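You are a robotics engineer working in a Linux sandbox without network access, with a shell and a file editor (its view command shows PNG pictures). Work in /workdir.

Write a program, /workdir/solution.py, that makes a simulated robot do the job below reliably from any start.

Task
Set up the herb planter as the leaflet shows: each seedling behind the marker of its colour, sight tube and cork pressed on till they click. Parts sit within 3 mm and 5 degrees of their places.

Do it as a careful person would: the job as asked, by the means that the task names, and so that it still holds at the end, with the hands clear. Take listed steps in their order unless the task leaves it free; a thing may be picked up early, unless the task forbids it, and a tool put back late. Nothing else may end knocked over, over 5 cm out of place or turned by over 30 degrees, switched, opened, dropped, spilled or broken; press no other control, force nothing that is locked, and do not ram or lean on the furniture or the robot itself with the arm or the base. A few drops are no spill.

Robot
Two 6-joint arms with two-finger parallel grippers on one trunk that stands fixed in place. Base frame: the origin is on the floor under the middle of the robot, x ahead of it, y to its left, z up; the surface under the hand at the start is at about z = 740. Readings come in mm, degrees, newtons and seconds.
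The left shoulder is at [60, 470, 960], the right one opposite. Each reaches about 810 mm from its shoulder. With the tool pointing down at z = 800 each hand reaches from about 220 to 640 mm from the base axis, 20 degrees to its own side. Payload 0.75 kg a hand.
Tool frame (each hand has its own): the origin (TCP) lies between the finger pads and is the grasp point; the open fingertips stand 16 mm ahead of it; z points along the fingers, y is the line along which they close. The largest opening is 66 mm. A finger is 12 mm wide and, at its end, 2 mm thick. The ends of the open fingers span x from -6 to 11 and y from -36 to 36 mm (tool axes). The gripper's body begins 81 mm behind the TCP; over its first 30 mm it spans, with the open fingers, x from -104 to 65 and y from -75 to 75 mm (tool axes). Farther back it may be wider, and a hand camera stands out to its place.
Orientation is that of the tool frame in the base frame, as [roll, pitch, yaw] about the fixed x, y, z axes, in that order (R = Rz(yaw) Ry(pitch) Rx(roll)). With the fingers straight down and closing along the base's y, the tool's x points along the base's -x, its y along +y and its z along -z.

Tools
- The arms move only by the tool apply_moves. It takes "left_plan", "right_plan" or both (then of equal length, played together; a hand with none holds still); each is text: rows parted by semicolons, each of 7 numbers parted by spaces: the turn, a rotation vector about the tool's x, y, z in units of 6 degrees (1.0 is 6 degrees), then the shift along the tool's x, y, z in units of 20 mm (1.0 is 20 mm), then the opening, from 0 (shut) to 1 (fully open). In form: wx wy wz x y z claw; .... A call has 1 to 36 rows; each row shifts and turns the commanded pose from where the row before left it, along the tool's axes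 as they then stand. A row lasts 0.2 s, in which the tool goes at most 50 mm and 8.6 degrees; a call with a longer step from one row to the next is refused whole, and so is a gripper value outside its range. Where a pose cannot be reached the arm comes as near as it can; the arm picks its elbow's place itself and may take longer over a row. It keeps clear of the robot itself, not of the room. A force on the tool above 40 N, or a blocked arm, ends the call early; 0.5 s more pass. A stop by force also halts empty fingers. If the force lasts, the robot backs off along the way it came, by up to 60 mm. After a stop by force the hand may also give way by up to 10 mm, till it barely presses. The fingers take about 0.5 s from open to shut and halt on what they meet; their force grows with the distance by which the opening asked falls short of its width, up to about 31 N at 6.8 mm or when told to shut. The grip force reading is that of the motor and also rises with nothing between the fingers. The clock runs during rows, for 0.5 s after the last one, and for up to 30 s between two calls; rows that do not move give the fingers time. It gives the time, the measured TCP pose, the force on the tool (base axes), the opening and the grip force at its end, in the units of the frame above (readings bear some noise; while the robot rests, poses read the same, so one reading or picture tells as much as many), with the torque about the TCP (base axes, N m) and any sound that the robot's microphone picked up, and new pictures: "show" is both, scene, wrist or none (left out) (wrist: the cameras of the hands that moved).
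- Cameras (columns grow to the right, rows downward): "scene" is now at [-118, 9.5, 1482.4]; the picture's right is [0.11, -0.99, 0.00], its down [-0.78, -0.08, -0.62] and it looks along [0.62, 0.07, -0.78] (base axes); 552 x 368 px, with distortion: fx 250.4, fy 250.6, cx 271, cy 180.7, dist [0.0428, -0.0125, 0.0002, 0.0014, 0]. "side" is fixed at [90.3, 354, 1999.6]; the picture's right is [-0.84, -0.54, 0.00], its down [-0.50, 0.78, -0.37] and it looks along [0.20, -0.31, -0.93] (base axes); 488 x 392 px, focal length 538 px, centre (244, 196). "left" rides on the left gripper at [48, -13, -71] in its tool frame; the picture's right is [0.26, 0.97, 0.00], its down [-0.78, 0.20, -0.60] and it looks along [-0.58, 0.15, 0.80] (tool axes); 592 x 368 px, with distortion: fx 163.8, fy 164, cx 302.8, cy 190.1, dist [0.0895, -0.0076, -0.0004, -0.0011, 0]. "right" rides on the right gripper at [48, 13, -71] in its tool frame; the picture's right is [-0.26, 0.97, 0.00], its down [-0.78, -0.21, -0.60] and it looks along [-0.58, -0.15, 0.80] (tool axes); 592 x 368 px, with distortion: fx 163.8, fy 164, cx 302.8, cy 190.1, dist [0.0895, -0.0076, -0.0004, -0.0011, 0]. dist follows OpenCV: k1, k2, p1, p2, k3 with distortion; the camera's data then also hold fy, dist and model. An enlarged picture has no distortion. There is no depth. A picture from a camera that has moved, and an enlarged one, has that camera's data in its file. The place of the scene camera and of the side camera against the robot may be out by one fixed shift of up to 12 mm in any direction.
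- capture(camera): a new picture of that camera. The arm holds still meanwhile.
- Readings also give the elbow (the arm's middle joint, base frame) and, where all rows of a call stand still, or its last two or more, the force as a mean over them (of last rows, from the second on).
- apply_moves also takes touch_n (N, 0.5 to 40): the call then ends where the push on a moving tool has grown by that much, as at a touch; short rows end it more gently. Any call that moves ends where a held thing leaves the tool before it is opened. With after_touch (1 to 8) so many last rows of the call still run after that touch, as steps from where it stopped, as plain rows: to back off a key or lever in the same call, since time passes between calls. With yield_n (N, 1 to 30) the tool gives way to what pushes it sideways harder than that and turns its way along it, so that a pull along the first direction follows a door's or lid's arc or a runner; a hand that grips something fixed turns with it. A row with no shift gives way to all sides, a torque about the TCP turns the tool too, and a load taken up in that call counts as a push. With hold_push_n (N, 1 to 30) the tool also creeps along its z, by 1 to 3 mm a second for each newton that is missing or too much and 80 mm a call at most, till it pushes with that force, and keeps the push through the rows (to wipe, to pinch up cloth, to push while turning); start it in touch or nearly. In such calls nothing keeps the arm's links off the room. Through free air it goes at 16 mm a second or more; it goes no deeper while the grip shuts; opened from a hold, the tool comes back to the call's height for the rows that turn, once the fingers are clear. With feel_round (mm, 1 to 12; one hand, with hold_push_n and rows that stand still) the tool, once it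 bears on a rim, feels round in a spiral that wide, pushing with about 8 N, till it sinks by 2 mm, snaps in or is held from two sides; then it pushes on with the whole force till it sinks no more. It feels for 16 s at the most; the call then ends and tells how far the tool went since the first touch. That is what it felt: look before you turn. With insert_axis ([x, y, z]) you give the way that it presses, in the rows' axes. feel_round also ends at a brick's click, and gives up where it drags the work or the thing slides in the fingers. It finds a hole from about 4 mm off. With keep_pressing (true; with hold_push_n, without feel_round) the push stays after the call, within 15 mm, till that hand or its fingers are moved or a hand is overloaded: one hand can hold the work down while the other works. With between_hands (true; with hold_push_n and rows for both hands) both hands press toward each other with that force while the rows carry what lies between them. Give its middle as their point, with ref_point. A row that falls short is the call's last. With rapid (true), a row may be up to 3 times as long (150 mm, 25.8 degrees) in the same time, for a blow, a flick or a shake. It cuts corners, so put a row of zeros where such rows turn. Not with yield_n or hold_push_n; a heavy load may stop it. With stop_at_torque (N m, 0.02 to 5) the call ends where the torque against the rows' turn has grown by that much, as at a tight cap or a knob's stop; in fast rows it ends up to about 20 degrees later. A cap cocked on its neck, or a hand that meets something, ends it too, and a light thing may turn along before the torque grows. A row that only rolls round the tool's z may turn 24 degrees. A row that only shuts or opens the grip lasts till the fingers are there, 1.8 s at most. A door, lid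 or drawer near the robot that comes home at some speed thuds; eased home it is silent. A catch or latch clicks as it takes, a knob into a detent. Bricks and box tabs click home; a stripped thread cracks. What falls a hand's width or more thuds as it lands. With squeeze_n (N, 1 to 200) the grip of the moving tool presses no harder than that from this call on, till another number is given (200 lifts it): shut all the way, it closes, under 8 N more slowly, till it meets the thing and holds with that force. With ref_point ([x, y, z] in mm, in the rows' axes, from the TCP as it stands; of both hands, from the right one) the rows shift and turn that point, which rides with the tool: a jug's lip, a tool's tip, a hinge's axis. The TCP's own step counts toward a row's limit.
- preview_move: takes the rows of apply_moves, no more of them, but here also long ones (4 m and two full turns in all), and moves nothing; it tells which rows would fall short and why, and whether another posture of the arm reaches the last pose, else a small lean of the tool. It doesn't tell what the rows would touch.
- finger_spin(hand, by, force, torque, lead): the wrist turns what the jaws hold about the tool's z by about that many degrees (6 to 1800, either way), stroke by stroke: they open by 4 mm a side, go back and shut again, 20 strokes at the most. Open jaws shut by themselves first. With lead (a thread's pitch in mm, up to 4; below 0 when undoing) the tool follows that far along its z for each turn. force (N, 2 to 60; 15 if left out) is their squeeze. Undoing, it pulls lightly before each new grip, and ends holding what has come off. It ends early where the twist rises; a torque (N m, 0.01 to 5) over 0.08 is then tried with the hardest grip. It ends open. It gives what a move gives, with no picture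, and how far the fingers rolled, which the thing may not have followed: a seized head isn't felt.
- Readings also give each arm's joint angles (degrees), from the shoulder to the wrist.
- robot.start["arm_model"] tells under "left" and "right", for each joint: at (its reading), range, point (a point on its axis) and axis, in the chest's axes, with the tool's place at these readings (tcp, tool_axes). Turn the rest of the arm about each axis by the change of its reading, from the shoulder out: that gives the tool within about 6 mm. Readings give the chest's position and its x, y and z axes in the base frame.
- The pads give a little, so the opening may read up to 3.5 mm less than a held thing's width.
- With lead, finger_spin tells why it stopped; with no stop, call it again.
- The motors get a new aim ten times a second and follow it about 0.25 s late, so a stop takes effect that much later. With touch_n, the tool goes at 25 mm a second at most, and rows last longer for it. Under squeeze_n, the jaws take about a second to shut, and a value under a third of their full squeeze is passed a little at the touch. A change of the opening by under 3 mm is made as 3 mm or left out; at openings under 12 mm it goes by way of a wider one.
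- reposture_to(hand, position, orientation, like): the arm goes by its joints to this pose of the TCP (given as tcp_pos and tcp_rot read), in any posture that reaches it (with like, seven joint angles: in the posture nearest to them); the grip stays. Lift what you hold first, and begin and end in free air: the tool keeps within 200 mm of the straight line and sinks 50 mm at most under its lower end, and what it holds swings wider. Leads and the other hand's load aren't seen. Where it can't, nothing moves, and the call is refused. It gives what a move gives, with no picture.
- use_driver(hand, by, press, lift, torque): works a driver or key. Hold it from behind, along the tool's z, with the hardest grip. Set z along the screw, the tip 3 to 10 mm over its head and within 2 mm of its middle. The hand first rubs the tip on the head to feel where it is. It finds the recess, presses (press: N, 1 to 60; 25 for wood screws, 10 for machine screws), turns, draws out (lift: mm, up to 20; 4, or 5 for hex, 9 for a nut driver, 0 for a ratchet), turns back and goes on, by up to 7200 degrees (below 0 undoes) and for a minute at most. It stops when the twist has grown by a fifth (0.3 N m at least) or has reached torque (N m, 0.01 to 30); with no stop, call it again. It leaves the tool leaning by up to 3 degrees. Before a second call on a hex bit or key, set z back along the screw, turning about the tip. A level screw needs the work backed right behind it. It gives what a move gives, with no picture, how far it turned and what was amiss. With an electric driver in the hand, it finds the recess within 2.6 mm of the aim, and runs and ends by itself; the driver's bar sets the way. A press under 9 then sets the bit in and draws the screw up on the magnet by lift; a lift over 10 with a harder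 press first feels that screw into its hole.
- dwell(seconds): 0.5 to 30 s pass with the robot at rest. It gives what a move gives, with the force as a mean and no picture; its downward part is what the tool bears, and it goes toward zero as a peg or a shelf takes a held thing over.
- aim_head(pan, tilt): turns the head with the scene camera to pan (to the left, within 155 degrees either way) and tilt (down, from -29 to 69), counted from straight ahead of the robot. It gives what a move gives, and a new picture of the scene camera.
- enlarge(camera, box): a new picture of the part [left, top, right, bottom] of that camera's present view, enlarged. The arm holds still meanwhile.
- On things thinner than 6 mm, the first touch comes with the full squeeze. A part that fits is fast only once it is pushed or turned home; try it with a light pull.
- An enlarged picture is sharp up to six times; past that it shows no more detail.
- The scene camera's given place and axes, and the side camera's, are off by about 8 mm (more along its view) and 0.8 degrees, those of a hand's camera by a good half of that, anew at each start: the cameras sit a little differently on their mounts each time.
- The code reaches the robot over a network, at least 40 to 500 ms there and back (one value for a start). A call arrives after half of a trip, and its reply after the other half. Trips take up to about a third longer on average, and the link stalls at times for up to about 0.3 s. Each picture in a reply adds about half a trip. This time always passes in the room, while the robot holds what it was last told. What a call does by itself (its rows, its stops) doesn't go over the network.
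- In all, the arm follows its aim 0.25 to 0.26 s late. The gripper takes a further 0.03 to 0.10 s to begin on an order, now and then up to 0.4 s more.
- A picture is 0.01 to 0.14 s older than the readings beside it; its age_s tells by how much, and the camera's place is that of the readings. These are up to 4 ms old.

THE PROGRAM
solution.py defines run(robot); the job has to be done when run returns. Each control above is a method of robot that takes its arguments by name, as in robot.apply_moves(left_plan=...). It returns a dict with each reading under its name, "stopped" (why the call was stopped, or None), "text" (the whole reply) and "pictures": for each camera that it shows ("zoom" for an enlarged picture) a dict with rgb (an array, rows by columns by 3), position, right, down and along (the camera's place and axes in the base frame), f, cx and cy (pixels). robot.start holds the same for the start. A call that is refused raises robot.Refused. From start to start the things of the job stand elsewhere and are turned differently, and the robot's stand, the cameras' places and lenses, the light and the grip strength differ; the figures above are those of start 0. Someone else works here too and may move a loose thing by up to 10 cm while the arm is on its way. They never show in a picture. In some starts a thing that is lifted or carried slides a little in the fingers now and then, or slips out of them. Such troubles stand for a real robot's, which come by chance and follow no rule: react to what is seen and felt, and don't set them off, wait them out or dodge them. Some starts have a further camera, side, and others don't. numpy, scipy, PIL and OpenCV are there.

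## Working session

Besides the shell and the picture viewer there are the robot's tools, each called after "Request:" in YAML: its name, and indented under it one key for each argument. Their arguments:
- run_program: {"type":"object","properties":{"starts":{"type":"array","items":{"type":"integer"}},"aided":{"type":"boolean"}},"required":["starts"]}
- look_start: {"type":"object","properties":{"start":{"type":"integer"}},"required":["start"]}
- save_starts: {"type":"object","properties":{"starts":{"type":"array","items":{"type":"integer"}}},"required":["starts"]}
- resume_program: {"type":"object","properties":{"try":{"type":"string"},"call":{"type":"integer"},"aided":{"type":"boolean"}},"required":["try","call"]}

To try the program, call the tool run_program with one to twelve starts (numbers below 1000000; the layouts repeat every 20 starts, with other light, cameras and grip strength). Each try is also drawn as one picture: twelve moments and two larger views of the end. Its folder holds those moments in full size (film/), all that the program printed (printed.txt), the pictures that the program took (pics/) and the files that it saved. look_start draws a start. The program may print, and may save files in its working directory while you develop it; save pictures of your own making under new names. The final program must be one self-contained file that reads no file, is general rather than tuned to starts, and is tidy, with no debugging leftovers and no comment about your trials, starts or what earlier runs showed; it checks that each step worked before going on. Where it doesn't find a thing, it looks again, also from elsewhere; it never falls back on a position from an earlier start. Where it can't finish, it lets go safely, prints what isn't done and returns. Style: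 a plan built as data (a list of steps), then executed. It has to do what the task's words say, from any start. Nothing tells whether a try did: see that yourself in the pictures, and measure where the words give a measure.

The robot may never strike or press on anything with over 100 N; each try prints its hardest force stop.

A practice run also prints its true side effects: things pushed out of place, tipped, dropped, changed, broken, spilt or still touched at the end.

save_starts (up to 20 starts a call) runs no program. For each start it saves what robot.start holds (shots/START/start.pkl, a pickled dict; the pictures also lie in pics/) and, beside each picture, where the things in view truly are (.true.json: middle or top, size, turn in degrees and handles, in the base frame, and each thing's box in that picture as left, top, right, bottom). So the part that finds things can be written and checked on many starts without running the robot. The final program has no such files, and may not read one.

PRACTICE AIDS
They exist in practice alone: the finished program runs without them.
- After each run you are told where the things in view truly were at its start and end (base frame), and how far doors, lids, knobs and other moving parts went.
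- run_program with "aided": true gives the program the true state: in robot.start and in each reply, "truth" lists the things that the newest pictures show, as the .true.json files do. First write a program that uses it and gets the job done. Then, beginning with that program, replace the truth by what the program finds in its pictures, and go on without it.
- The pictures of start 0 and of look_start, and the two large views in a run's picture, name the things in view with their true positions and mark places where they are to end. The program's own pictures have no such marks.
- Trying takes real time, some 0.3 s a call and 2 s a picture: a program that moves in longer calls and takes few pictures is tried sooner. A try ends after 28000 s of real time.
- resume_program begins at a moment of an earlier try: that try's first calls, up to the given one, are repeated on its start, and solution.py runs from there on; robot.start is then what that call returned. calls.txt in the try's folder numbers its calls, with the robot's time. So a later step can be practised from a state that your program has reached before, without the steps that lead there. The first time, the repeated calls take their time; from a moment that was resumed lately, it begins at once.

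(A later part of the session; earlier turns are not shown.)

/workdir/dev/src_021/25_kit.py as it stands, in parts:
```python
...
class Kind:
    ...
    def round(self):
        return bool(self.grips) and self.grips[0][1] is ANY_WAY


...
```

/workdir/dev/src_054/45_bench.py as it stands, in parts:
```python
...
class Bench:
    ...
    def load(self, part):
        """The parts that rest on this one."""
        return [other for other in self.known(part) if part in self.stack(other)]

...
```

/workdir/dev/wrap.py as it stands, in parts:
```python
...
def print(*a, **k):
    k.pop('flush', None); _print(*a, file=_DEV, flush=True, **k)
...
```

```bash
cd /workdir && cat src/45_bench.py && cat dev/build.sh && cat dev/seat.py dev/fin.py && ls dev/tr dev/dr dev/lg | head -80
```

```text
# ---------------------------------------------------------------------------------- the map

FIXED = (0, 0, 0, 0, 0, 0)
RESTING = (0.4, 0.4, 0, 0, 0, 0.2)
STANDING = (1, 1, 0, 0, 0, 0.5)
SWIVELLING = (1, 1, 0, 0, 0, 5)
ASKEW = (4, 4, 8, 8, 8, 8)
HEAD_SLACK = (14, 14, 14, 0.8, 0.8, 0.8)
TWIST = 2.6


class Part:
    """A thing on the bench. step is the step that put it in its place, if any did."""

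    def __init__(self, name):
        self.name, self.kind, self.pose, self.last = name, KINDS[name], None, None
        self.step, self.clicked = None, False

    def body(self, slack=None, used=True):
        return Body(self.kind.shape, self.pose, slack, used=used)

    def lose(self, frame):
        """Takes the part off the map, and notes the pose that it had last."""
        self.pose, self.last, self.step, self.clicked = None, frame, None, False


def lattice(frame, half, step):
    """Points step apart on a level rectangle about the frame's origin."""
    xs, ys = (np.arange(-size, size + 0.1, pitch) for size, pitch in np.broadcast(half, step))
    return carry(frame, [(x, y, 0) for x in xs for y in ys])


AREA = lattice(pose((520, 0, TABLE + BOARD[2])), (260, 400), 8)


def white_balance(picture):
    """The gains that take a strong colour cast out of a camera, from its picture of the table."""
    view = View(picture)
    points = carry(inverse(view.given), AREA)
    shown = view.sample(view.project(points[None]))[0, view.shows(points)]
    rgb = np.vstack([shown, COLOURS['table']])
    lit = rgb[rgb[:, 1] >= 0.75 * np.percentile(rgb[:, 1], 70)]
    cast = tint(tones(np.median(lit, axis=0)) - TONES[STUFF['table']])
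    return np.exp(-cast * np.clip(norm(cast) / 0.1 - 1, 0, 1))


def yaws(middle, reach, step):
    return [upright((0, 0, 0), middle + yaw) for yaw in np.arange(-reach, reach + 0.1, step)]


def distinct(found, count):
    """The first few of a scan's poses that lie well apart."""
    frames = []
    for _, frame in found:
        if len(frames) < count and all(norm(frame[:3, 3] - other[:3, 3]) > 12 for other in frames):
            frames.append(frame)
    return frames


def likeliest(trials, needed):
    """The pose of the best trial, if it has the support needed."""
    return max([(needed, None), *trials], key=FIRST)[1]


def enlarged(robot, camera, view, bearer, points):
    """An enlarged view of the same camera that just shows the points."""
    pixels = view.project(carry(inverse(bearer), points))
    low, high = pixels.min(axis=0), pixels.max(axis=0)
    half = view.size / 2 * np.clip(((high - low) / view.size).max(), 1 / 6, 0.9)
    middle = ((low + high) / 2).clip(half, view.size - half)
    box = [int(value) for value in (*(middle - half), *(middle + half))]
    zoom = View(robot.enlarge(camera=camera, box=box)['pictures']['zoom'], view.mount, view.gains)
    zoom.drift = view.mount @ inverse(view.given) @ zoom.given @ inverse(view.mount)
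    return zoom


def box_corners(low, high):
    return np.array([(x, y, z) for x in (low[0], high[0]) for y in (low[1], high[1])
                     for z in (low[2], high[2])], float)


def herb_colour(view, camera, body, others):
    """The herb colour that is most like what the view shows of a seedling's cup or a marker."""
    colours = [colour for colour, _ in HERBS.values()]
    points = np.random.default_rng(0).uniform(body.shape.low, body.shape.high, (200, 3))
    points, eye = carry(body.before(camera), points), view.mount[:3, 3]
    depth, stuff, _ = trace([body], camera, eye, unit(points - eye), 'table')
    shown = np.isin(stuff, [STUFF[colour] for colour in colours]) \
        & (depth < trace(others, camera, eye, unit(points - eye), 'table')[0])
    if not shown.any():
        return None
    seen = np.median(tint(tones(view.sample(view.project(points[None, shown]))))[0], axis=0)
    return min(colours, key=lambda colour: norm(seen - tint(TONES[STUFF[colour]])))


class Bench:
    """Where the parts are, as the head camera sees them. The trough sets the map's frame."""

    def __init__(self, robot):
        self.robot, self.fix = robot, np.eye(4)
        self.gains = white_balance(robot.start['pictures']['scene'])
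        names = ['trough', 'board'] + [step.kind for step in PLAN]
        self.parts = [Part(name) for name in sorted(names, key=list(KINDS).index)]
        self.trough, self.board = self.parts[:2]

    def view_in(self, reply):
        return View(reply['pictures']['scene'], gains=self.gains)

    def known(self, *besides):
        return [part for part in self.parts if part.pose is not None and part not in besides]

    def placed(self, name):
        """The part that the step of this name has put in place."""
        bases = {'trough': self.trough, 'board': self.board}
        return {**bases, **{part.step.name: part for part in self.known() if part.step}}.get(name)

    def seat(self, step):
        return self.placed(step.base).pose @ pose(step.at)

    def berths(self, part):
        """The steps, not yet done, whose place would take the part."""
        return [step for step in PLAN if step.kind.split()[-1] == part.name.split()[-1]
                and self.placed(step.base) and not self.placed(step.name)]

    def stack(self, part):
        """The part and those that it rests on, from the lowest up."""
        return (self.stack(self.placed(part.step.base)) if part.step else []) + [part]

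    def load(self, part):
        """The parts that rest on this one."""
        return [other for other in self.known(part) if part in self.stack(other)]

    def shift(self, part, frame):
        """Gives a part a new pose. What rests on it goes along."""
        for other in self.load(part):
            other.pose = frame @ inverse(part.pose) @ other.pose
        part.pose = frame

    def bodies(self, slacks=None):
        """A body for each known part, linked as they are stacked. slacks override the usual."""
        usual = {part: RESTING if part.step else STANDING for part in self.known(self.board)}
        bodies = {part: part.body({**usual, **(slacks or {})}.get(part)) for part in self.known()}
        for part, body in bodies.items():
            body.bases = [bodies[base] for base in self.stack(part)[:-1]]
        return bodies

    def ground(self, points, part):
        """The points where they are free for the part, at the height of what it would rest on."""
        points = np.c_[points[:, :2], np.full(len(points), self.board.pose[2, 3] - BOARD[2])]
        others = self.known(part, *self.load(part))
        for other in others:
            if other.kind.floor:
                over = np.abs(carry(inverse(other.pose), points)[:, :2]) < other.kind.floor[:2]
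                level = other.pose[2, 3] + other.kind.floor[2]
                points[:, 2] = np.maximum(points[:, 2], level * over.all(axis=1))
        for other in others:
            foot = carry(inverse(other.pose), points + 4 * UP)
            points = points[other.kind.shape.clearance(foot) > 3]
        return points

    def fit_trough(self, view, frame, share):
        """Fits the trough and then the head camera, set nearer to it by that share at first."""
        trough = Body(self.trough.kind.shape, frame, (6, 6, 0, 0, 0, 3))
        camera = pose(share * (frame - view.given)[:3, 3]) @ view.given
        Fit(camera, FIXED, [trough]).run([view], (12, 5))
        camera = Fit(camera, HEAD_SLACK, [trough]).run([view], (5, 3, 2)).bearer
        return trough.support - abs(share), trough.pose, camera

    def find_kit(self):
        """Turns the head till it sees the trough, and finds the board under that."""
        for pan, tilt in ((0, 52), (0, 42), (25, 48), (-25, 48)):
            view = self.view_in(self.robot.aim_head(pan=pan, tilt=tilt))
            score, frame = scan(view, view.given, self.trough.kind.shape, yaws(0, 45, 5), AREA,
                                8)[0]
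            if score < 0.4:
                continue
            view = enlarged(self.robot, 'scene', view, view.given,
                            carry(frame, box_corners((-300, -300, 0), (120, 300, 0))))
            support, frame, camera = max((self.fit_trough(view, frame, share)
                                          for share in (0, -0.02, 0.02)), key=FIRST)
            if support > FOUND:
                self.trough.pose, self.fix = frame, camera @ inverse(view.given)
                self.board.pose = self.search(self.board, view, camera)
            if self.board.pose is not None:
                return
        raise Trouble('the planter kit is not in sight')

    def guesses(self, part, view, camera, area, pitch):
        """Likely poses of a part at this pitch: in a socket or a seat, or loose in the area."""
        shape, yaw = part.kind.shape, yaw_of(self.trough.pose)
        if part is self.trough or part is self.board:
            places = lattice(self.trough.pose, (150, 150), 6)
            return distinct(scan(view, camera, shape, yaws(yaw, 24, 3), places, 6), 5)
        if pitch % 180:
            step, turns = 4, range(0, 360, 12)
        else:
            step, turns = (3, [0]) if part.kind.round else (5, yaw + np.arange(-60, 60.1, 2.5))
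        found = distinct(scan(view, camera, shape, [shape.pitched(pitch, yaw) for yaw in turns],
                              self.ground(lattice(*area, step), part), step), 4)
        return found if pitch else found + [self.seat(berth) for berth in self.berths(part)] \
            + [self.board.pose @ pose((*socket, 0)) for socket in part.kind.sockets]

    def trial(self, part, views, camera, masks, frame, slack, reaches):
        """How well the views show the part and its load, fitted from frame, and at what pose."""
        load = self.load(part)
        others = [*masks, *(other.body(used=False) for other in self.known(part, *load))]
        body = Body(part.kind.shape, frame, slack, pivot=part.kind.shape.middle)
        riders = [Body(other.kind.shape, frame @ inverse(part.pose) @ other.pose) for other in load]
        for rider in riders:
            rider.bases = [body]
        fit = Fit(camera, FIXED, others + riders + [body]).run(views, reaches)
        right = part.name.split()[0] not in HERBS \
            or herb_colour(views[0], camera, body, others) == part.kind.colour
        return fit.support * (right and body.seen > 12), body.pose

    def at_rest(self, part, views, camera, masks, area, pitches):
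        """Trials of the part where it seems to stand or lie in the area, at one of the pitches."""
        return [self.trial(part, views, camera, masks, frame, np.multiply(STANDING, 3), (5, 3, 2))
                for pitch in pitches for frame in self.guesses(part, views[0], camera, area, pitch)]

    def exposure(self, part, frame, view, camera):
        """The share of the part, at frame, that no other part hides in the view."""
        eye = (camera @ view.drift @ view.mount)[:3, 3]
        rays = carry(frame, part.kind.shape.cloud()) - eye
        others = [other.body() for other in self.known(part)]
        depth = trace(others, np.eye(4), eye, unit(rays), 'table')[0]
        return np.mean(depth > np.linalg.norm(rays, axis=1) - 1)

    def askew(self, part, views, camera, masks, patch):
        """Trials of the part, turned any way, where the first view shows a patch of its colour."""
        shape, found, eye = part.kind.shape, [], (camera @ views[0].mount)[:3, 3]
        attitudes = [pose(-axes @ shape.middle, axes)
                     for axes in Rotation.random(300 if part.kind.round else 800, 0).as_matrix()]
        spins = yaws(0, 180 * bool(part.kind.falls), 5 if part.kind.round else 180)
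        for _, frame in scan(patch.view, camera, shape, attitudes, patch.points, 4, 1)[:12]:
            shifts = np.arange(-16, 41, 2)[:, None] * unit(eye - carry(frame, shape.middle))
            frame = scan(views[-1], camera, shape, [pose(axes=frame[:3, :3])],
                         frame[:3, 3] + shifts, 4, 1)[0][1]
            support, frame = self.trial(part, views, camera, masks, frame, ASKEW, (20, 10, 5, 3))
            way = -UP if fallen(frame) else (1, 0, 0)
            spin = max(spins, key=lambda spin: (frame @ spin)[:3, 0] @ way)
            if min(self.exposure(part, frame, view, camera) for view in views) > 1 / 3:
                found.append((support - 0.08, frame @ spin))
        return found

    def propped(self, part, view, camera):
        """Trials of a long part where it lies on the trough's rim or leans on its front."""
        shape, trough, found = part.kind.shape, self.trough.pose, []
        for middle, pitches, bonus in part.kind.props:
            attitudes = [shape.pitched(pitch, yaw_of(trough) + yaw)
                         for pitch, yaw in product(pitches, np.arange(-20, 21, 2.5))]
            places = lattice(trough @ pose(middle), (45, 60), 5)
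            for frame in distinct(scan(view, camera, shape, attitudes, places, 5), 3):
                support, frame = self.trial(part, [view], camera, (), frame, ASKEW, (12, 7, 4, 2))
                found.append((support + bonus, frame))
        return found

    def strays(self, part, view, camera, masks):
        """The patches of the part's colour that the map does not explain, the likeliest first."""
        def weight(patch):
            beyond = np.abs(carry(inverse(self.board.pose), patch.middle)[:2]) - BOARD[:2]
            return patch.size * np.exp(-max(*beyond, 0) / 20)

        return sorted(patches(view, camera, [*masks, *self.bodies().values()], part.kind.colour),
                      key=weight, reverse=True)

    def clues(self, part, view, camera, masks, area):
        """Points of the area at which a hand's view hints at the part."""
        frame = likeliest(self.at_rest(part, [view], camera, masks, area, (0, *part.kind.falls)),
                          FOUND)
        spots = [patch.middle for patch in self.strays(part, view, camera, masks)[:2]]
        return spots if frame is None else [carry(frame, part.kind.shape.middle), *spots]

    def examine(self, part, views, camera, masks, area):
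        """The pose in which close views from two sides show the part in the area, if they do."""
        found = self.at_rest(part, views, camera, masks, area, (0, *part.kind.falls))
        for patch in self.strays(part, views[0], camera, masks)[:1]:
            found += self.askew(part, views, camera, masks, patch)
        return likeliest(found, SHOWN)

    def search(self, part, view, camera, pitches=(0,)):
        """The pose at which the head camera shows the part at one of the pitches, if it does."""
        found = self.at_rest(part, [view], camera, (), (self.board.pose, BOARD[:2] + 60), pitches)
        if part.kind.props:
            found += self.propped(part, view, camera)
        return likeliest(found, SURE if part.kind.holds else SHOWN)

    def refit(self, views, slack):
        """Refines the camera's and the loose parts' poses. Returns the parts that do not show.

        A marker that is twisted in its pocket counts as loose again.
        """
        markers = [part for part in self.known() if part.step and not part.kind.stands]
        bodies = self.bodies(dict.fromkeys(markers, SWIVELLING))
        fit = Fit(self.fix @ views[0].given, slack, list(bodies.values())).run(views, (5, 3, 2))
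        self.fix = fit.bearer @ inverse(views[0].given)
        gone = [part for part, body in bodies.items()
                if not body.shows(FOUND if part.kind.holds and not part.step else FAINT)]
        for part in markers:
            twist = yaw_of(inverse(bodies[self.trough].pose) @ bodies[part].pose)
            if abs((twist + 90) % 180 - 90) > TWIST and part not in gone:
                part.step = None
        for part in self.known(*gone):
            if not part.step:
                self.shift(part, bodies[part].pose)
        return gone

    def survey(self, held=()):
        """Checks each part's place and searches for those that are not where they were.

        Where a part seems to have fallen over, that place is noted for a closer look.
        """
        first = self.board.pose is None
        if first:
            self.find_kit()
        view = self.view_in(self.robot.capture(camera='scene'))
        corner = (*(BOARD[:2] + 50), 0)
        views = [enlarged(self.robot, 'scene', view, self.fix @ view.given, carry(frame, corners))
                 for frame, corners in (
                     (self.board.pose, box_corners(np.negative(corner), corner)),
                     (self.trough.pose, box_corners((-55, -160, 0), (40, 160, 110))))]
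        slack = HEAD_SLACK if first else (1, 1, 1, 0.1, 0.1, 0.1)
        gone = self.refit(views, slack)
        if any(self.trough in self.stack(part) for part in gone):
            frame = self.search(self.trough, views[0], self.fix @ view.given)
            self.shift(self.trough, self.trough.pose if frame is None else frame)
            gone = self.refit(views, slack)
        for part in self.parts[2:]:
            if not part.step and (part in gone or part in self.known() and tumbled(part.pose)):
                part.lose(part.pose)
        for part in self.parts[2:]:
            if (part.pose is None or part in gone) and part not in held:
                frame = self.search(part, views[0], self.fix @ view.given)
                if frame is not None and not self.load(part):
                    part.pose, part.step = frame, None
                elif part.pose is None and part.kind.falls:
                    frame = self.search(part, views[0], self.fix @ view.given, part.kind.falls)
                    part.last = part.last if frame is None else frame
        self.refit(views, slack)
#!/bin/bash
cd /workdir
python3 - "$@" <<'P'
import glob,sys
s='\n\n\n'.join(open(f).read().strip('\n') for f in sorted(glob.glob('src/*.py')))+'\n'
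if 'final' not in sys.argv: s+=open('dev/wrap.py').read()
open('solution.py','w').write(s);compile(s,'s','exec');print(len(s.split('\n')),'lines')
P
import glob,re,sys,numpy as np,collections
np.set_printoptions(precision=1,suppress=True,linewidth=200)
T=collections.defaultdict(list)
for pat in sys.argv[1:]:
  for f in sorted(glob.glob('/workdir/runs/%s/dev.txt'%pat)):
    cur=None;offs=[]
    for l in list(open(f))+['FETCH']:
        if any(k in l for k in('FETCH','PRESS','PUT','survey')):
            if cur and len(offs)>1 and offs[-1][2]<3 and offs[-2][2]<5: T[cur].append(np.r_[offs[-2][:3],offs[-1][:3]])
            cur=None;offs=[]
        m=re.search(r'PUT (.*?)  ?(\(|gap)',l)
        if m: cur=m[1].split()[-1]
        m=re.search(r' off \[(.*?)\]',l)
        if m: offs.append(np.array(m[1].split(),float))
for k,v in T.items(): v=np.array(v);print(k,len(v),'held',v[:,:3].mean(0),v[:,:3].std(0),'free',v[:,3:].mean(0),v[:,3:].std(0))
import glob,sys,re,ast,numpy as np
for d in sorted(sum((glob.glob('/workdir/runs/'+a) for a in sys.argv[1:]),[])):
    T=[]
    for l in open(d+'/dev.txt').read().split('\n')[-30:]:
        m=re.match(r'([a-z ]+) (\[.*?\]) (\S+) (\S+) (\[.*\])',l)
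        if m: T.append((m[1],np.array(ast.literal_eval(m[2])),float(m[3]),float(m[4])))
    dk=[t for t in T if 'deck' in t[0]]
    if not dk: continue
    dk=dk[-1]; out=''
    for n,c,y,t in T:
        r=c-dk[1]
        if 'marker' in n: out+=' | %s %+.0f %+.0f y%+.0f t%.0f'%(n[:2],r[0]+44.5,(r[1]+35)%70-35,(y-dk[2]+90)%180-90,t)
        if 'seedling' in n: out+=' | S %+.0f %+.0f t%.0f'%(r[0],(r[1]+35)%70-35,t)
    print(d[-12:],out)
dev/dr
dev/lg
dev/tr
```

```bash
cd /workdir && cat dev/wrap.py; cat dev/dr dev/lg dev/tr | head -40; cat dev/drift2.py; ls runs | tr '\n' ' '
```

```text
# ======================= development only =======================
import pickle, time, traceback, os, glob, json
np.set_printoptions(precision=1, suppress=True, linewidth=220)
LOG, TRUTH, CALLS = [], {}, [0]
_DEV = open('dev.txt', 'w'); _print = print
def print(*a, **k):
    k.pop('flush', None); _print(*a, file=_DEV, flush=True, **k)
OPT = json.load(open('/workdir/dev/opt.json')) if os.path.exists('/workdir/dev/opt.json') else {}
_rd = Hand.read
def _r2(s, reply): _rd(s, reply); s.force = np.array(reply[s.side + '_contact_force'])
Hand.read = _r2
DROP = {}
class Spy:
    def __init__(s, robot): s._r = robot; s.start = robot.start; s.Refused = robot.Refused; s.t = 0
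    def __getattr__(s, name):
        def call(**k):
            CALLS[0] += 1
            cut = DROP.pop('cut', None) if name == 'apply_moves' else None
            if cut:
                key = cut[0] + '_plan'; rows = [q.split() for q in k[key].split(';')]; n0 = OPT.get('row0', 1); n = min(n0 + int(cut[1] * (min(len(rows), OPT.get('rows', 99) + 1) - n0)), len(rows) - 1)
                for q in rows[n:]: q[6] = '%.3f' % min(1, (cut[2] + 9) / 66)
                k[key] = '; '.join(' '.join(q) for q in rows[:n + 3])
            r = getattr(s._r, name)(**k); s.t = r.get('t', s.t)
            if cut: r = dict(r); r['stopped'] = 'forced drop'; r[cut[0] + '_finger_gap'] = 0.0; say('FORCED DROP at row', n, 'of', len(rows))
            for p in (r.get('pictures') or {}).values(): p['call'] = CALLS[0]
            if r.get('truth'): TRUTH['now'] = r['truth']
            extra = [l for l in r['text'].split('\n') if not l.startswith(('left', 'right', 'chest', 't:', 'head')) and name == 'apply_moves']
            if extra: print('      #%d' % CALLS[0], extra)
            return r
        return call
def say(*a): print('#%d' % CALLS[0], *a, flush=True)
_vinit = View.__init__
def _vi(s, picture, mount=None, gains=1.0): _vinit(s, picture, mount, gains); s.call = picture.get('call')
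View.__init__ = _vi
NAMES = {id(k.shape): n for n, k in KINDS.items()}
LAST = {}
_frun = Fit.run
def _fr(s, views, reaches):
    before, b0 = [b.pose for b in s.bodies], s.bearer
    _frun(s, views, reaches)
    e = dict(calls=[v.call for v in views], mount=views[0].mount, bearer=b0, start=s.start, slack=s.slacks[0], reaches=reaches, out=(s.bearer, s.doubt), truth=TRUTH.get('now'), tag=LAST.get('tag'), gap=LAST.get('gap'),
             bodies=[dict(name=NAMES.get(id(b.shape)), before=p, start=b.start, pose=b.pose, slack=b.slack, rides=b.rides, used=b.used, pivot=b.pivot[:3, 3], seen=b.seen, support=b.support) for b, p in zip(s.bodies, before)])
    if reaches in ((2, 2), (30, 10, 5, 3)) or len(views) > 1: LOG.append(e)
    if LAST.get('tag'):
        if reaches not in ((2, 2), (30, 10, 5, 3)):
            LAST['n'] = LAST.get('n', 0) + 1
            return s
        t = 'fit%d %s d=%s %.2f' % (LAST.pop('n', 0), LAST['tag'], step_between(s.start, s.bearer), s.support)
        for b, q in zip(s.bodies, e['bodies']):
            if b.rides and b.used or q['name'] and q['name'] == LAST.get('focus') and np.allclose(b.start, LAST.get('fpose')):
                t += ' | %s %s %d/%.2f' % (q['name'], -b.way_back(), b.seen, b.support)
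            elif q['name'] and b.seen > 20 and b.support < 0.35: t += ' | ?%s %d/%.2f' % (q['name'], b.seen, b.support)
        say('   ', t)
    return s
Fit.run = _fr
def wrap(cls, name, before=None, after=None):
    f = getattr(cls, name)
    def g(s, *a, **k):
        if before: before(s, *a, **k)
        try: return f(s, *a, **k)
        finally:
            if after: after(s, *a, **k)
    setattr(cls, name, g)
def _lb(s, hand, focus=None, *a, **k): LAST.update(tag=hand.side, gap=hand.gap, focus=focus and focus.name, fpose=focus.pose if focus else np.eye(4))
def _la(s, hand, *a, **k):
    LAST['tag'] = None
    if LAST.get('put') and s.bench.placed(LAST['put'][1].base):
        part, step, spin = LAST['put']
        P = hand.pose @ hand.hold if hand.part else part.pose
        if P is not None: say('      off', step_between(spin, inverse(s.bench.seat(step)) @ P), 'gap', hand.gap, 'F', hand.force)
wrap(Job, 'look', _lb, _la)
wrap(Job, 'calibrate', lambda s, h: LAST.update(tag='cal ' + h.side, gap=60, focus=None, fpose=np.eye(4)), lambda s, h: (LAST.update(tag=None), say('calibrated', h.side, h.mount[:3, 3], LAST.get('sharp'), 'true-read', step_between(h.read_pose, h.pose))))
_fm = find_mount
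def find_mount(*a):
    r = _fm(*a); LAST['sharp'] = '%.2f' % r[1]; return r
def _desc(T): return 'h%.0f t%.0f' % (np.degrees(np.arctan2(-T[0, 1], T[1, 1])), np.degrees(np.arccos(-T[2, 2])))
wrap(Job, 'fetch', lambda s, part, grip: say('FETCH', part.name, part.pose[:3, 3], 'lean %.0f' % lean_of(part.pose), grip.hand.side, _desc(part.pose @ grip.tool), 't', s.robot.t))
wrap(Job, 'put', lambda s, h, step, spin: (LAST.update(put=(h.part, step, spin)), say('PUT', step.name, step.at if step.name == 'stop' else '', 'gap', h.gap, _desc(s.bench.seat(step) @ spin @ inverse(h.hold)))), lambda s, *a: LAST.update(put=None))
def _mapped(p): return '%s %s lean %.0f toward %.0f roll %.0f' % (p.name, carry(p.pose, p.kind.shape.middle), lean_of(p.pose), np.degrees(np.arctan2(p.pose[1, 2], p.pose[0, 2])), np.degrees(np.arcsin(p.pose[2, 1])))
wrap(Job, 'scout', lambda s, p: say('SCOUT', p.name), lambda s, p: p.pose is not None and say('SCOUTED', _mapped(p), 'trough', s.bench.trough.pose[:3, 3]))
wrap(Job, 'dislodge', lambda s, p: say('DISLODGE', _mapped(p)))
wrap(Job, 'grasp', lambda s, p, g: tumbled(p.pose) and say('   GRASP', g.hand.side, _desc(p.pose @ g.tool), 'pad', carry(g.tool, PAD), 'width %.1f' % g.width))
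_tr = Bench.trial
def _t2(s, part, view, camera, masks, frame, slack, reaches):
    tag, LAST['tag'] = LAST.get('tag'), None
    r = _tr(s, part, view, camera, masks, frame, slack, reaches); LAST['tag'] = tag; LAST.setdefault('trials', []).append((round(float(r[0]), 2), round(lean_of(r[1])), 'a' if slack is ASKEW else 'r')); return r
Bench.trial = _t2
SEARCH = []
def _logged(name):
    f0 = getattr(Bench, name)
    def g(s, part, view, camera, *a):
        LAST['trials'] = []
        if len(a) > 1:
            f = io.BytesIO(); _P(f).dump(dict(what=name, bench=s, part=part, view=view, camera=camera, masks=a[0], area=a[1], call=CALLS[0], truth=TRUTH.get('now'))); SEARCH.append(f.getvalue()); pickle.dump(SEARCH, open('search.pkl', 'wb'))
        r = f0(s, part, view, camera, *a)
        if CALLS[0] > 7: say('  ', name, part.name, ' '.join('%s/%d%s' % t for t in sorted(LAST['trials'])[::-1][:4]), np.array(r).round().tolist() if name == 'clues' else '')
        return r
    setattr(Bench, name, g)
for _n in ('search', 'clues', 'examine'): _logged(_n)
wrap(Job, 'press', lambda s, part: say('PRESS', part.name))
def _lu(s, goal, point):
    lv = carry(goal, point)[2]
    say('      line_up %d' % (CALLS[0] - LAST['c']), step_between(goal @ pose(point), s.gauge.pose(s.dipped(s.mean_angles, point, lv)) @ pose(point)), 'up %.1f' % (carry(s.pose, point)[2] - lv)); LAST['goal'] = goal
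wrap(Hand, 'line_up', lambda s, *a: LAST.update(c=CALLS[0]), _lu)
wrap(Hand, 'sink', lambda s, *a: LAST.update(c=CALLS[0]), lambda s, point, h, d=0: say('      sink %d' % (CALLS[0] - LAST['c']), step_between(LAST['goal'] @ pose(point), s.pose @ pose(point)), 'F', s.force))
wrap(Hand, 'set_fingers', None, lambda s, o, **k: o == 0 and say('      shut', s.gap))
wrap(Hand, 'push', None, lambda s, goal, point, force: say('      push', force, step_between(goal @ pose(point), s.pose @ pose(point)), 'F', s.force))
def _sv(s, *a):
    e = LOG[-1] if LOG else {}
    say('survey missing', [p.name for p in s.parts if p.pose is None], ' '.join('%s %.2f' % (b['name'].replace('seedling', 's').replace('marker', 'm'), b['support']) for b in e.get('bodies', ()) if b['name'] and b['support'] < 0.65))
    for q in TRUTH.get('now') or ():
        if q['tilt'] > 5 and q['centre'][2] < 950: print('   TILTED', q['name'], q['centre'], q['yaw'], q['tilt'])
    for p in s.known():
        if tumbled(p.pose): print('   MAPPED', p.name, carry(p.pose, p.kind.shape.middle), 'lean %.0f toward %.0f' % (lean_of(p.pose), np.degrees(np.arctan2(p.pose[1, 2], p.pose[0, 2]))), 'trough', s.trough.pose[:3, 3])
wrap(Bench, 'survey', None, _sv)
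import io, sys, re
JOINT = []
_cmd = Hand.command
def _c(s, aims, rest=1, **k):
    f, names = sys._getframe(1), []
    while f and len(names) < 5:
        if f.f_code.co_name not in ('g', '<lambda>'): names.append(f.f_code.co_name)
        f = f.f_back
    e = dict(call=CALLS[0] + 1, side=s.side, by=names, part=s.part and s.part.name, aim0=s.aim, q0=s.angles, aims=list(aims), strain=s.strain, sag=s.sag, friction=s.friction, hold=s.hold, F0=s.force)
    if s.part and DROP.get('now') and names[1] == 'travel':
        DROP['now'] = False; DROP['cut'] = (s.side, DROP['rng'].uniform(), s.held_gap)
    try: _cmd(s, aims, rest, **k)
    except Trouble:
        if s.part and not s.holds: say('SLIP', s.part.name, 'at', (s.pose @ s.hold)[:3, 3], 'from', s.part.last[:3, 3], names[1:4], 'F', s.force)
        raise
    finally:
        e.update(aim=s.aim, q=s.angles, F=s.force, pose=s.pose, J=s.slopes(s.angles, s.hold[:3, 3] if s.part else PAD)); JOINT.append(e)
Hand.command = _c
class _P(pickle.Pickler):
    def persistent_id(s, o):
        if isinstance(o, Spy): return ('robot', 0)
        if isinstance(o, Kind): return ('kind', [n for n, k in KINDS.items() if k is o][0])
        if isinstance(o, Step) and o in PLAN: return ('step', PLAN.index(o))
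        if isinstance(o, type) and globals().get(o.__name__) is o and o.__module__ == Job.__module__: return ('cls', o.__name__)
class _U(pickle.Unpickler):
    def persistent_load(s, p): return {'robot': lambda: LAST['robot'], 'kind': lambda: KINDS[p[1]], 'step': lambda: PLAN[p[1]], 'cls': lambda: globals()[p[1]]}[p[0]]()
STATES = {}
def _dump(s, *a):
    f = io.BytesIO(); _P(f).dump(s.__dict__); STATES[CALLS[0]] = f.getvalue()
    pickle.dump(STATES, open('states.pkl', 'wb'))
wrap(Job, 'advance', _dump)
_jinit = Job.__init__
def _time_of(r, c): return [float(re.findall(r'[0-9.]+', l)[1]) for l in open('/workdir/runs/%s/calls.txt' % r) if l.split()[0] == str(c)][0]
def _ji(s, robot):
    LAST['robot'] = robot
    if OPT.get('resume'):
        r, c = min(OPT['resume'], key=lambda q: abs(_time_of(*q) - robot.start['t'])); CALLS[0] = c; print('resumed', r, c, OPT)
        s.__dict__.update(_U(io.BytesIO(pickle.load(open('/workdir/runs/%s/states.pkl' % r, 'rb'))[c])).load())
    else: _jinit(s, robot)
Job.__init__ = _ji
def _succ(action, *args):
    try: action(*args)
    except Exception as e:
        print('Trouble:', e) if isinstance(e, (Trouble, LAST['robot'].Refused)) else print('CRASH', traceback.format_exc())
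        return False
    return True
Job.succeeds = staticmethod(_succ)
_run = run
def run(robot):
    t = time.time()
    if OPT.get('steps'):
        _co = Job.carry_out
        Job.carry_out = lambda s, step: _co(s, step) if PLAN.index(step) in OPT['steps'] else True
    if OPT.get('drops'):
        rng = DROP['rng'] = np.random.default_rng(int(abs(robot.start['left_tcp_pos'][0] * robot.start['right_tcp_pos'][1]) * 10) + OPT.get('seed', 0))
        pool = OPT.get('pool') or range(len(PLAN)); chosen = set(rng.choice(pool, OPT['drops'], replace=False)); _co2, gone = Job.carry_out, set()
        def _co3(s, step):
            n = PLAN.index(step)
            if n in gone or s.bench.board.pose is not None and not any(p.name == step.kind and (not p.step or p.step is step) for p in s.bench.parts) or s.bench.board.pose is not None and not s.bench.placed(step.base): return True
            DROP['now'] = n in chosen; chosen.discard(n)
            if not _co2(s, step):
                say('STEP FAILED', step.name); gone.add(n); s.succeeds(s.put_back); s.bench.parts = [p for p in s.bench.parts if p.pose is not None and (lean_of(p.pose) < 2 or p.name != step.kind)]; s.succeeds(s.recover)
            return True
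        Job.carry_out = _co3
    try: _run(Spy(robot))
    except Exception: print(traceback.format_exc())
    for q in TRUTH.get('now') or (): print(q['name'], q['centre'], q['yaw'], q['tilt'], q['foot_top_z'])
    pickle.dump(LOG, open('log.pkl', 'wb')); pickle.dump(JOINT, open('joint.pkl', 'wb'))
    say('END real %.0fs cpu %.0fs' % (time.time() - t, time.process_time()))
#!/bin/bash
# drop story of runs
for d in /workdir/runs/$1; do echo "== $(basename $d)"; grep -v "^#[0-9]* \+\(fit\|off\|line_up\|sink\|push\|PRESS\|shut\|PUT [^s]\|PUT s[^t]\|FETCH.*lean 0\|SCOUT \|survey missing\|calib\|FORCED\)" $d/dev.txt | grep -v "^[a-z ]* \[.*\] -\?[0-9.]* [0-9]* \[\|heard: \|has slipped out\|survey missing \[\] *\(float 0.00\)\? *$" | sed -E 's/ +/ /g; s/float 0.00//; s/\[.travel.*//; s/ marker/-m/g; s/ t [0-9.]+$//; s/trough \[.*//' | cut -c1-${W:-150} | awk '{k=$0; sub(/#[0-9]+/,"",k); if (c[k]++<1) print}' | head -${N:-70}; done
#!/bin/bash
# lg RUN FROM TO : compact log
f=$(ls /workdir/runs/$1/dev.txt 2>/dev/null || echo /workdir/runs/$1/printed.txt)
awk -v a=${2:-0} -v b=${3:-99999} '{ if (match($0,/#[0-9]+/)) n=substr($0,RSTART+1,RLENGTH-1)+0; if (n>=a && n<=b) print }' $f | sed -E 's/ +/ /g; s/\[ /[/g; s/-0\. /0 /g; s/-0\.\]/0]/g; s/([0-9])\. /\1 /g; s/([0-9])\. ?\]/\1]/g; s/ \]/]/g' | cut -c1-${W:-190}
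#!/bin/bash
# troubles of runs
for d in /workdir/runs/$1; do echo "== $(basename $d)"; grep -v "^#[0-9]* \+\(fit\|off\|line_up\|sink\|push\|shut\|FETCH\|PUT\|PRESS\|calib\)" $d/dev.txt | grep -v "\] -\?[0-9.]* [0-9]* \[\|heard: snap" | sed -E 's/ +/ /g' | cut -c1-${W:-170} | awk '{k=$0; sub(/#[0-9]+/,"",k); if (c[k]++<1) print}' | head -${N:-14}; done
import pickle,sys,glob,numpy as np
for d in sorted(sum((glob.glob('/workdir/runs/'+a) for a in sys.argv[1:]),[])):
    try: L=pickle.load(open(d+'/log.pkl','rb'))
    except OSError: continue
    last=None; out=[]
    steps=[(int(l.split()[0][1:]),' '.join(l.split()[1:3])) for l in open(d+'/dev.txt') if ' PUT ' in l or 'PRESS' in l or 'FETCH' in l]
    for e in L:
        for q in e['truth'] or ():
            if 'trough' in q['name']:
                c=np.r_[q['centre'][:2],q['yaw']]
                if last is None: first=c
                if last is not None and np.abs(c-last).max()>0.5: out.append('#%s %s %s'%(e['calls'][0],[s for n,s in steps if n<=(e['calls'][0] or 0)][-1:],(c-first).round(1).tolist()))
                last=c
    if out: print(d[14:],' | '.join(out))
001_start0 003_start0 004_start0 005_start0 005_start14 005_start6 006_start0 006_start14 006_start6 007_start0 007_start23 008_start26 008_start34 008_start48 008_start51 009_start62 010_start70 011_start0 012_start0 013_start0 014_start0 015_start0 016_start0 017_start0 017_start1 017_start3 018_start0 018_start1 018_start3 018_start8 019_start0 020_start3 021_start0 021_start1 022_start1 022_start3 023_start0 023_start10 023_start11 023_start14 023_start6 023_start8 024_start11 024_start3 024_start6 024_start8 025_start8 026_start8 027_start106 027_start108 027_start110 027_start114 028_start123 028_start126 028_start128 028_start130 028_start131 028_start134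 029_start140 029_start141 029_start142 029_start143 029_start144 029_start145 029_start147 029_start149 029_start152 029_start156 029_start158 029_start159 030_start160 030_start161 030_start163 030_start166 030_start168 030_start170 030_start171 030_start174 031_start140 031_start143 031_start146 031_start148 032_start180 032_start186 032_start188 032_start190 033_start180 034_start200 034_start203 034_start206 034_start208 034_start210 034_start214 035_start220 035_start221 035_start223 035_start226 035_start228 035_start230 035_start231 035_start234 036_start241 036_start243 036_start246 036_start248 036_start250 036_start252 036_start254 036_start257 036_start259 036_start266 036_start268 036_start270 037_start221 037_start228 038_start300 038_start301 038_start302 038_start303 038_start304 038_start305 038_start306 038_start307 038_start308 038_start309 038_start310 038_start311 039_start323 039_start326 039_start328 039_start330 039_start331 039_start332 039_start334 039_start336 039_start338 039_start339 039_start346 039_start366 040_start286 040_start306 040_start326 040_start346 040_start366 040_start386 041_start412 041_start413 041_start414 041_start415 041_start416 041_start417 041_start418 041_start419 041_start420 041_start421 041_start426 041_start430 042_start343 042_start347 042_start348 042_start349 042_start351 042_start352 042_start374 042_start378 042_start412 042_start414 042_start416 042_start418 051_start1008 051_start1046 051_start1057 051_start1074 051_start1092 051_start1096 051_start1103 051_start1109 051_start1113 051_start1115 051_start23 051_start351 052_start506 052_start507 052_start508 052_start509 052_start510 052_start511 052_start512 052_start513 052_start514 052_start515 052_start516 052_start518 053_start506 053_start518 054_start600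 054_start603 054_start606 054_start608 054_start610 054_start611 054_start612 054_start614 054_start616 054_start617 054_start618 054_start619 
```

```bash
cd /workdir && for f in start0/pics/000_scene*.json; do echo $f; python3 -c "
import json,sys
d=json.load(open('$f'))
print(str(d)[:1500])"; done; ls shots | head -3; ls shots/0/pics 2>/dev/null; python3 - <<'P'
import json,glob
f=sorted(glob.glob('/workdir/shots/*/pics/*scene*.true.json'))[0]
print(f); d=json.load(open(f))
for t in (d if isinstance(d,list) else d.get('things',d)): print(t)
P
```

```text
start0/pics/000_scene.json
{'position': [-118.0, 9.5, 1482.4], 'right': [0.1061, -0.9944, 0.0], 'down': [-0.7793, -0.0831, -0.6211], 'along': [0.6176, 0.0659, -0.7837], 'f': 250.4, 'cx': 271.0, 'cy': 180.7, 'fy': 250.6, 'dist': [0.0428, -0.0125, 0.0002, 0.0014, 0], 'model': 'radial', 'age_s': 0.033}
0
1
10
000_left.json
000_left.png
000_left.true.json
000_right.json
000_right.png
000_right.true.json
000_scene.json
000_scene.png
000_scene.true.json
000_side.json
000_side.png
000_side.true.json
/workdir/shots/0/pics/000_scene.true.json
{'name': 'level float', 'centre': [390.0, 195.0, 785.0], 'size': [20.0, 20.0, 66.0], 'yaw': -90.0, 'tilt': 0, 'foot_top_z': [752.0, 818.0], 'box': [230, 181, 236, 195]}
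{'name': 'bamboo deck', 'centre': [394.0, -5.0, 763.0], 'size': [290.0, 60.0, 23.0], 'yaw': -90.0, 'tilt': 0, 'foot_top_z': [752.0, 775.0], 'box': [247, 185, 333, 209]}
{'name': 'slotted plant pot', 'centre': [305.0, 190.0, 771.0], 'size': [52.0, 52.0, 38.0], 'yaw': -90.0, 'tilt': 0, 'foot_top_z': [752.0, 790.0], 'box': [220, 202, 237, 220]}
{'name': 'basil seedling', 'centre': [305.0, -123.0, 790.0], 'size': [33.0, 33.0, 77.0], 'yaw': -90.0, 'tilt': 0, 'foot_top_z': [752.0, 829.0], 'box': [320, 207, 334, 228]}
{'name': 'basil marker', 'centre': [530.0, -210.0, 779.0], 'size': [36.0, 4.0, 54.0], 'yaw': -90.0, 'tilt': 0, 'foot_top_z': [752.0, 806.0], 'box': [344, 163, 355, 171]}
{'name': 'slotted plant pot', 'centre': [305.0, 107.0, 771.0], 'size': [52.0, 52.0, 38.0], 'yaw': -90.0, 'tilt': 0, 'foot_top_z': [752.0, 790.0], 'box': [246, 205, 262, 222]}
{'name': 'chives seedling', 'centre': [305.0, -193.0, 797.0], 'size': [33.0, 33.0, 90.0], 'yaw': -90.0, 'tilt': 0, 'foot_top_z': [752.0, 842.0], 'box': [342, 210, 358, 230]}
{'name': 'chives marker', 'centre': [390.0, -210.0, 779.0], 'size': [36.0, 4.0, 54.0], 'yaw': -90.0, 'tilt': 0, 'foot_top_z': [752.0, 806.0], 'box': [347, 194, 360, 202]}
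{'name': 'slotted plant pot', 'centre': [305.0, 24.0, 771.0], 'size': [52.0, 52.0, 38.0], 'yaw': -90.0, 'tilt': 0, 'foot_top_z': [752.0, 790.0], 'box': [272, 207, 288, 225]}
{'name': 'parsley seedling', 'centre': [305.0, -53.0, 787.0], 'size': [33.0, 33.0, 70.0], 'yaw': -90.0, 'tilt': 0, 'foot_top_z': [752.0, 822.0], 'box': [299, 207, 310, 225]}
{'name': 'parsley marker', 'centre': [460.0, -210.0, 779.0], 'size': [36.0, 4.0, 54.0], 'yaw': -90.0, 'tilt': 0, 'foot_top_z': [752.0, 806.0], 'box': [345, 178, 357, 186]}
{'name': 'clear sight tube', 'centre': [535.0, 195.0, 774.0], 'size': [26.0, 26.0, 45.0], 'yaw': -90.0, 'tilt': 0, 'foot_top_z': [752.0, 797.0], 'box': [236, 154, 244, 166]}
{'name': 'cork stopper', 'centre': [465.0, 197.0, 765.0], 'size': [32.0, 32.0, 26.0], 'yaw': -90.0, 'tilt': 0, 'foot_top_z': [752.0, 778.0], 'box': [231, 170, 241, 180]}
{'name': 'potting board', 'centre': [430.0, -5.0, 754.0], 'size': [470.0, 340.0, 28.0], 'yaw': -90.0, 'tilt': 0, 'foot_top_z': [740.0, 768.0], 'box': [215, 151, 363, 242]}
{'name': 'blue planter trough', 'centre': [503.0, -5.0, 777.0], 'size': [304.0, 88.0, 51.0], 'yaw': -90.0, 'tilt': 0, 'foot_top_z': [752.0, 803.0], 'box': [250, 154, 336, 184]}
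{'name': 'knurled gland nut', 'centre': [333.0, -325.0, 747.0], 'size': [38.0, 38.0, 15.0], 'yaw': -90.0, 'tilt': 0, 'foot_top_z': [740.0, 755.0], 'box': [380, 217, 394, 230]}
```

```bash
cd /workdir && cat > dev/ends.py <<'P'
import glob,sys,re,ast,pickle,numpy as np
np.set_printoptions(precision=1,suppress=True,linewidth=220)
ALL=[]
for d in sorted(sum((glob.glob('/workdir/runs/'+a) for a in sys.argv[1:]),[])):
    try: L=pickle.load(open(d+'/log.pkl','rb'))
    except OSError: continue
    tr=[e['truth'] for e in L if e['truth']]
    if not tr: continue
    t0=[q for T in tr for q in T if 'trough' in q['name']]
    last={}
    T=tr[-1]
    a,b=t0[0],t0[-1]
    yaw=np.radians(b['yaw']+90); R=np.array([[np.cos(yaw),-np.sin(yaw)],[np.sin(yaw),np.cos(yaw)]])
    org=np.array(b['centre'][:2])+R@(7.05,0)
    out=[]
    rel={}
    for q in T:
        r=R.T@(np.array(q['centre'][:2])-org)
        n=q['name']
        if 'deck' in n: rel['D']=r
        elif 'pot' in n and 'board' not in n: k=int(round(r[1]/70)); rel['P%d'%k]=r-(0,70*k)
        elif 'seedling' in n: k=int(round(r[1]/70)); rel['S%d'%k]=r-(0,70*k)
    if len(rel)<7 or any(k not in rel for k in ('D','P1','P0','P-1','S1','S0','S-1')): continue
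    print(d[14:].ljust(14),'T%+.0f%+.0f y%.1f'%(*(np.array(b['centre'][:2])-a['centre'][:2]),b['yaw']+90),' '.join('%s %+.0f%+.0f'%(k,*rel[k]) for k in ('D','P1','P0','P-1','S1','S0','S-1')))
    ALL.append([rel[k] for k in ('D','P1','P0','P-1','S1','S0','S-1')])
A=np.array(ALL); print(A.mean(0).T); print(A.std(0).T)
P
python3 dev/ends.py '029*' '030*' '032*' '034*' '038*' '041*' '042*' '051*'
```

```text
029_start140   T+0+0 y0.0 D -1+0 P1 -1+0 P0 -0+0 P-1 -0+1 S1 -2+0 S0 -0-1 S-1 -0+1
029_start141   T+1+0 y0.0 D -0+0 P1 +1+0 P0 +1+0 P-1 -0+0 S1 +2-1 S0 +1-1 S-1 -0+0
029_start142   T+0+0 y0.0 D -0+1 P1 -0+1 P0 -0+0 P-1 -0+1 S1 +1+1 S0 +1+0 S-1 +1+2
029_start143   T+1+0 y0.0 D -0-1 P1 -0+0 P0 -0+0 P-1 -0+0 S1 -0+0 S0 +1+1 S-1 -0+0
029_start144   T+0+0 y0.0 D -0-1 P1 -0-1 P0 -1-1 P-1 -1-1 S1 -0+0 S0 -1-1 S-1 -2-1
029_start145   T+0+0 y0.0 D -1+0 P1 -0+0 P0 -1+0 P-1 -1+1 S1 -0-1 S0 -1-1 S-1 -1+1
029_start147   T+0-1 y0.0 D -0+0 P1 +1-1 P0 +1-1 P-1 -0-1 S1 +1-1 S0 +1-1 S-1 -0-1
029_start149   T+0+0 y0.0 D -0-1 P1 -1-1 P0 -0-1 P-1 -1-2 S1 -0-1 S0 -1-1 S-1 -0-1
029_start152   T+1-1 y0.0 D +1-1 P1 +1-1 P0 +1-1 P-1 +1-1 S1 -0-1 S0 +2-2 S-1 +2-2
029_start156   T+1+0 y0.0 D -1-1 P1 -0-1 P0 -0-1 P-1 -0+0 S1 -0-1 S0 +1+0 S-1 +1+0
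029_start158   T+2+1 y-1.0 D -0-1 P1 -0+0 P0 +1+0 P-1 +2+0 S1 -0+1 S0 +1+0 S-1 +2+0
029_start159   T-1+0 y0.0 D -0-1 P1 +1-1 P0 -0-1 P-1 +1+0 S1 +1-1 S0 +1-1 S-1 +1+0
030_start163   T+1+0 y0.0 D -1-1 P1 -0-1 P0 -0+0 P-1 -0-1 S1 +1-1 S0 +1+0 S-1 +1+0
030_start166   T+5+7 y0.0 D -0+0 P1 -0+0 P0 -0-1 P-1 -0-1 S1 -0+0 S0 -0-1 S-1 -0-1
030_start168   T+0+0 y0.0 D +1+0 P1 +2+0 P0 +1+0 P-1 +2+0 S1 +2+0 S0 +1+0 S-1 +2+0
030_start171   T+0+0 y0.0 D -0+0 P1 +1+0 P0 -0-1 P-1 -0+0 S1 +1+0 S0 -0-1 S-1 +1+0
030_start174   T+0+1 y0.0 D -0+0 P1 -0+1 P0 -0+1 P-1 +1+1 S1 -1+1 S0 -0+0 S-1 +1+1
032_start180   T+0+0 y0.0 D -0-1 P1 -0-1 P0 +1-1 P-1 -1-1 S1 +1-1 S0 +1-1 S-1 -1-2
032_start186   T+0+0 y0.0 D -0-1 P1 -0-1 P0 +1-2 P-1 +1-1 S1 -0-2 S0 +2-2 S-1 +2-1
032_start188   T+1+0 y0.0 D -0+0 P1 +1-1 P0 +1+0 P-1 +1+0 S1 +2-1 S0 +1+0 S-1 +1+1
032_start190   T-1+0 y0.0 D -1+0 P1 -0-1 P0 -0-1 P-1 -0+1 S1 -0-1 S0 -0-1 S-1 -1+1
034_start200   T+0+0 y0.0 D -1+1 P1 -2+1 P0 -1+0 P-1 -0+1 S1 -2+1 S0 -1+0 S-1 -0+1
034_start208   T+0+0 y0.0 D -1-1 P1 -2-1 P0 -0+0 P-1 -0+0 S1 -1+0 S0 -0+0 S-1 -0+0
034_start210   T+0+0 y0.0 D -1+1 P1 -1+0 P0 -1+0 P-1 -1+1 S1 -2+0 S0 -2+0 S-1 -1+2
034_start214   T+0+0 y0.0 D -1+0 P1 -1+0 P0 -1-1 P-1 -0+0 S1 -2+0 S0 -0+0 S-1 -0+1
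042_start343   T+0+0 y0.0 D -0-1 P1 -1-1 P0 -0-1 P-1 -0+0 S1 -1-1 S0 -1-2 S-1 +1+0
042_start347   T+0+0 y0.0 D -0-1 P1 -0-1 P0 -0-2 P-1 -0-1 S1 -0-2 S0 -0-2 S-1 -0+0
042_start348   T+1+0 y0.0 D -0+1 P1 +1+2 P0 +1+2 P-1 +1+2 S1 +1+2 S0 +1+1 S-1 +1+2
042_start349   T+0+0 y0.0 D +1-1 P1 +1-1 P0 +2-1 P-1 +1-1 S1 +1-1 S0 +2-1 S-1 +2-1
042_start352   T+1+0 y0.0 D -0+0 P1 -0+0 P0 -0+0 P-1 +1+1 S1 -0-1 S0 -0-1 S-1 +1+1
042_start374   T+1+1 y0.0 D -1-1 P1 -0+0 P0 -0+0 P-1 -1-1 S1 -0-1 S0 -0+0 S-1 -0+0
042_start378   T+0+0 y0.0 D +1+1 P1 +1+1 P0 +2+2 P-1 +2+1 S1 +1+1 S0 +2+2 S-1 +2+1
042_start412   T+1+0 y0.0 D -1-1 P1 -0-2 P0 -0-1 P-1 -1+0 S1 +1-2 S0 -0-1 S-1 -0+0
042_start414   T+0+0 y0.0 D +1+0 P1 +1+0 P0 +1+0 P-1 +2+0 S1 +2+1 S0 +2+0 S-1 +2+0
042_start416   T+1+0 y0.0 D -0+0 P1 +1+0 P0 -0+0 P-1 +1+1 S1 +1-1 S0 -1+0 S-1 +1+2
042_start418   T+1+0 y0.0 D +1+0 P1 +1+1 P0 +2+0 P-1 +1+1 S1 +1+2 S0 +2+0 S-1 +2+0
051_start1008  T+0+0 y0.0 D -1+0 P1 -0-1 P0 -1+1 P-1 -1+1 S1 -0-1 S0 -1+1 S-1 -1+1
051_start1046  T-1+0 y0.0 D +1+0 P1 +1+0 P0 -0+0 P-1 +1+1 S1 +1+0 S0 +1+0 S-1 +2+1
051_start1057  T+0+0 y0.0 D +1+1 P1 +1+0 P0 +1+0 P-1 -0+0 S1 +1+0 S0 +2+0 S-1 -0+1
051_start1074  T+1+1 y0.0 D +1+0 P1 +1-1 P0 -0+1 P-1 +1+1 S1 +1-1 S0 -0+1 S-1 +2+1
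051_start1092  T+0+0 y0.0 D +1-1 P1 -0+0 P0 +1-1 P-1 +1-1 S1 +1+0 S0 +1-2 S-1 -0+0
051_start1096  T+0+0 y0.0 D -1-1 P1 -0+0 P0 -0-1 P-1 -1-1 S1 -0+0 S0 -0-1 S-1 -1-1
051_start1103  T+0+0 y0.0 D -0-1 P1 -0-1 P0 -0+0 P-1 +1+0 S1 +1-1 S0 -0+0 S-1 +1+1
051_start1109  T-1-1 y0.0 D -1+0 P1 -1+0 P0 -0-1 P-1 -1-1 S1 -2+0 S0 -0-2 S-1 -0-2
051_start1113  T+1+0 y0.0 D -0+1 P1 -0+0 P0 -0+1 P-1 -0+1 S1 -0-1 S0 +1+1 S-1 +1+2
051_start1115  T+0+0 y0.0 D +1-1 P1 +1-1 P0 +1-1 P-1 +1-1 S1 +2-2 S0 +2-1 S-1 +1+0
051_start23    T+0-1 y0.0 D +1+0 P1 +2-1 P0 -0-1 P-1 +1+0 S1 +2-1 S0 +1-1 S-1 +1+0
051_start351   T+0+0 y0.0 D -0-1 P1 -0-1 P0 +1-2 P-1 -0-1 S1 +1-1 S0 +1-2 S-1 +1-2
[[-0.1  0.2  0.2  0.2  0.3  0.4  0.5]
 [-0.3 -0.3 -0.4  0.  -0.4 -0.5  0.2]]
[[0.7 0.9 0.8 0.9 1.1 1.  1. ]
 [0.7 0.8 0.9 0.9 1.  0.9 1.1]]
```

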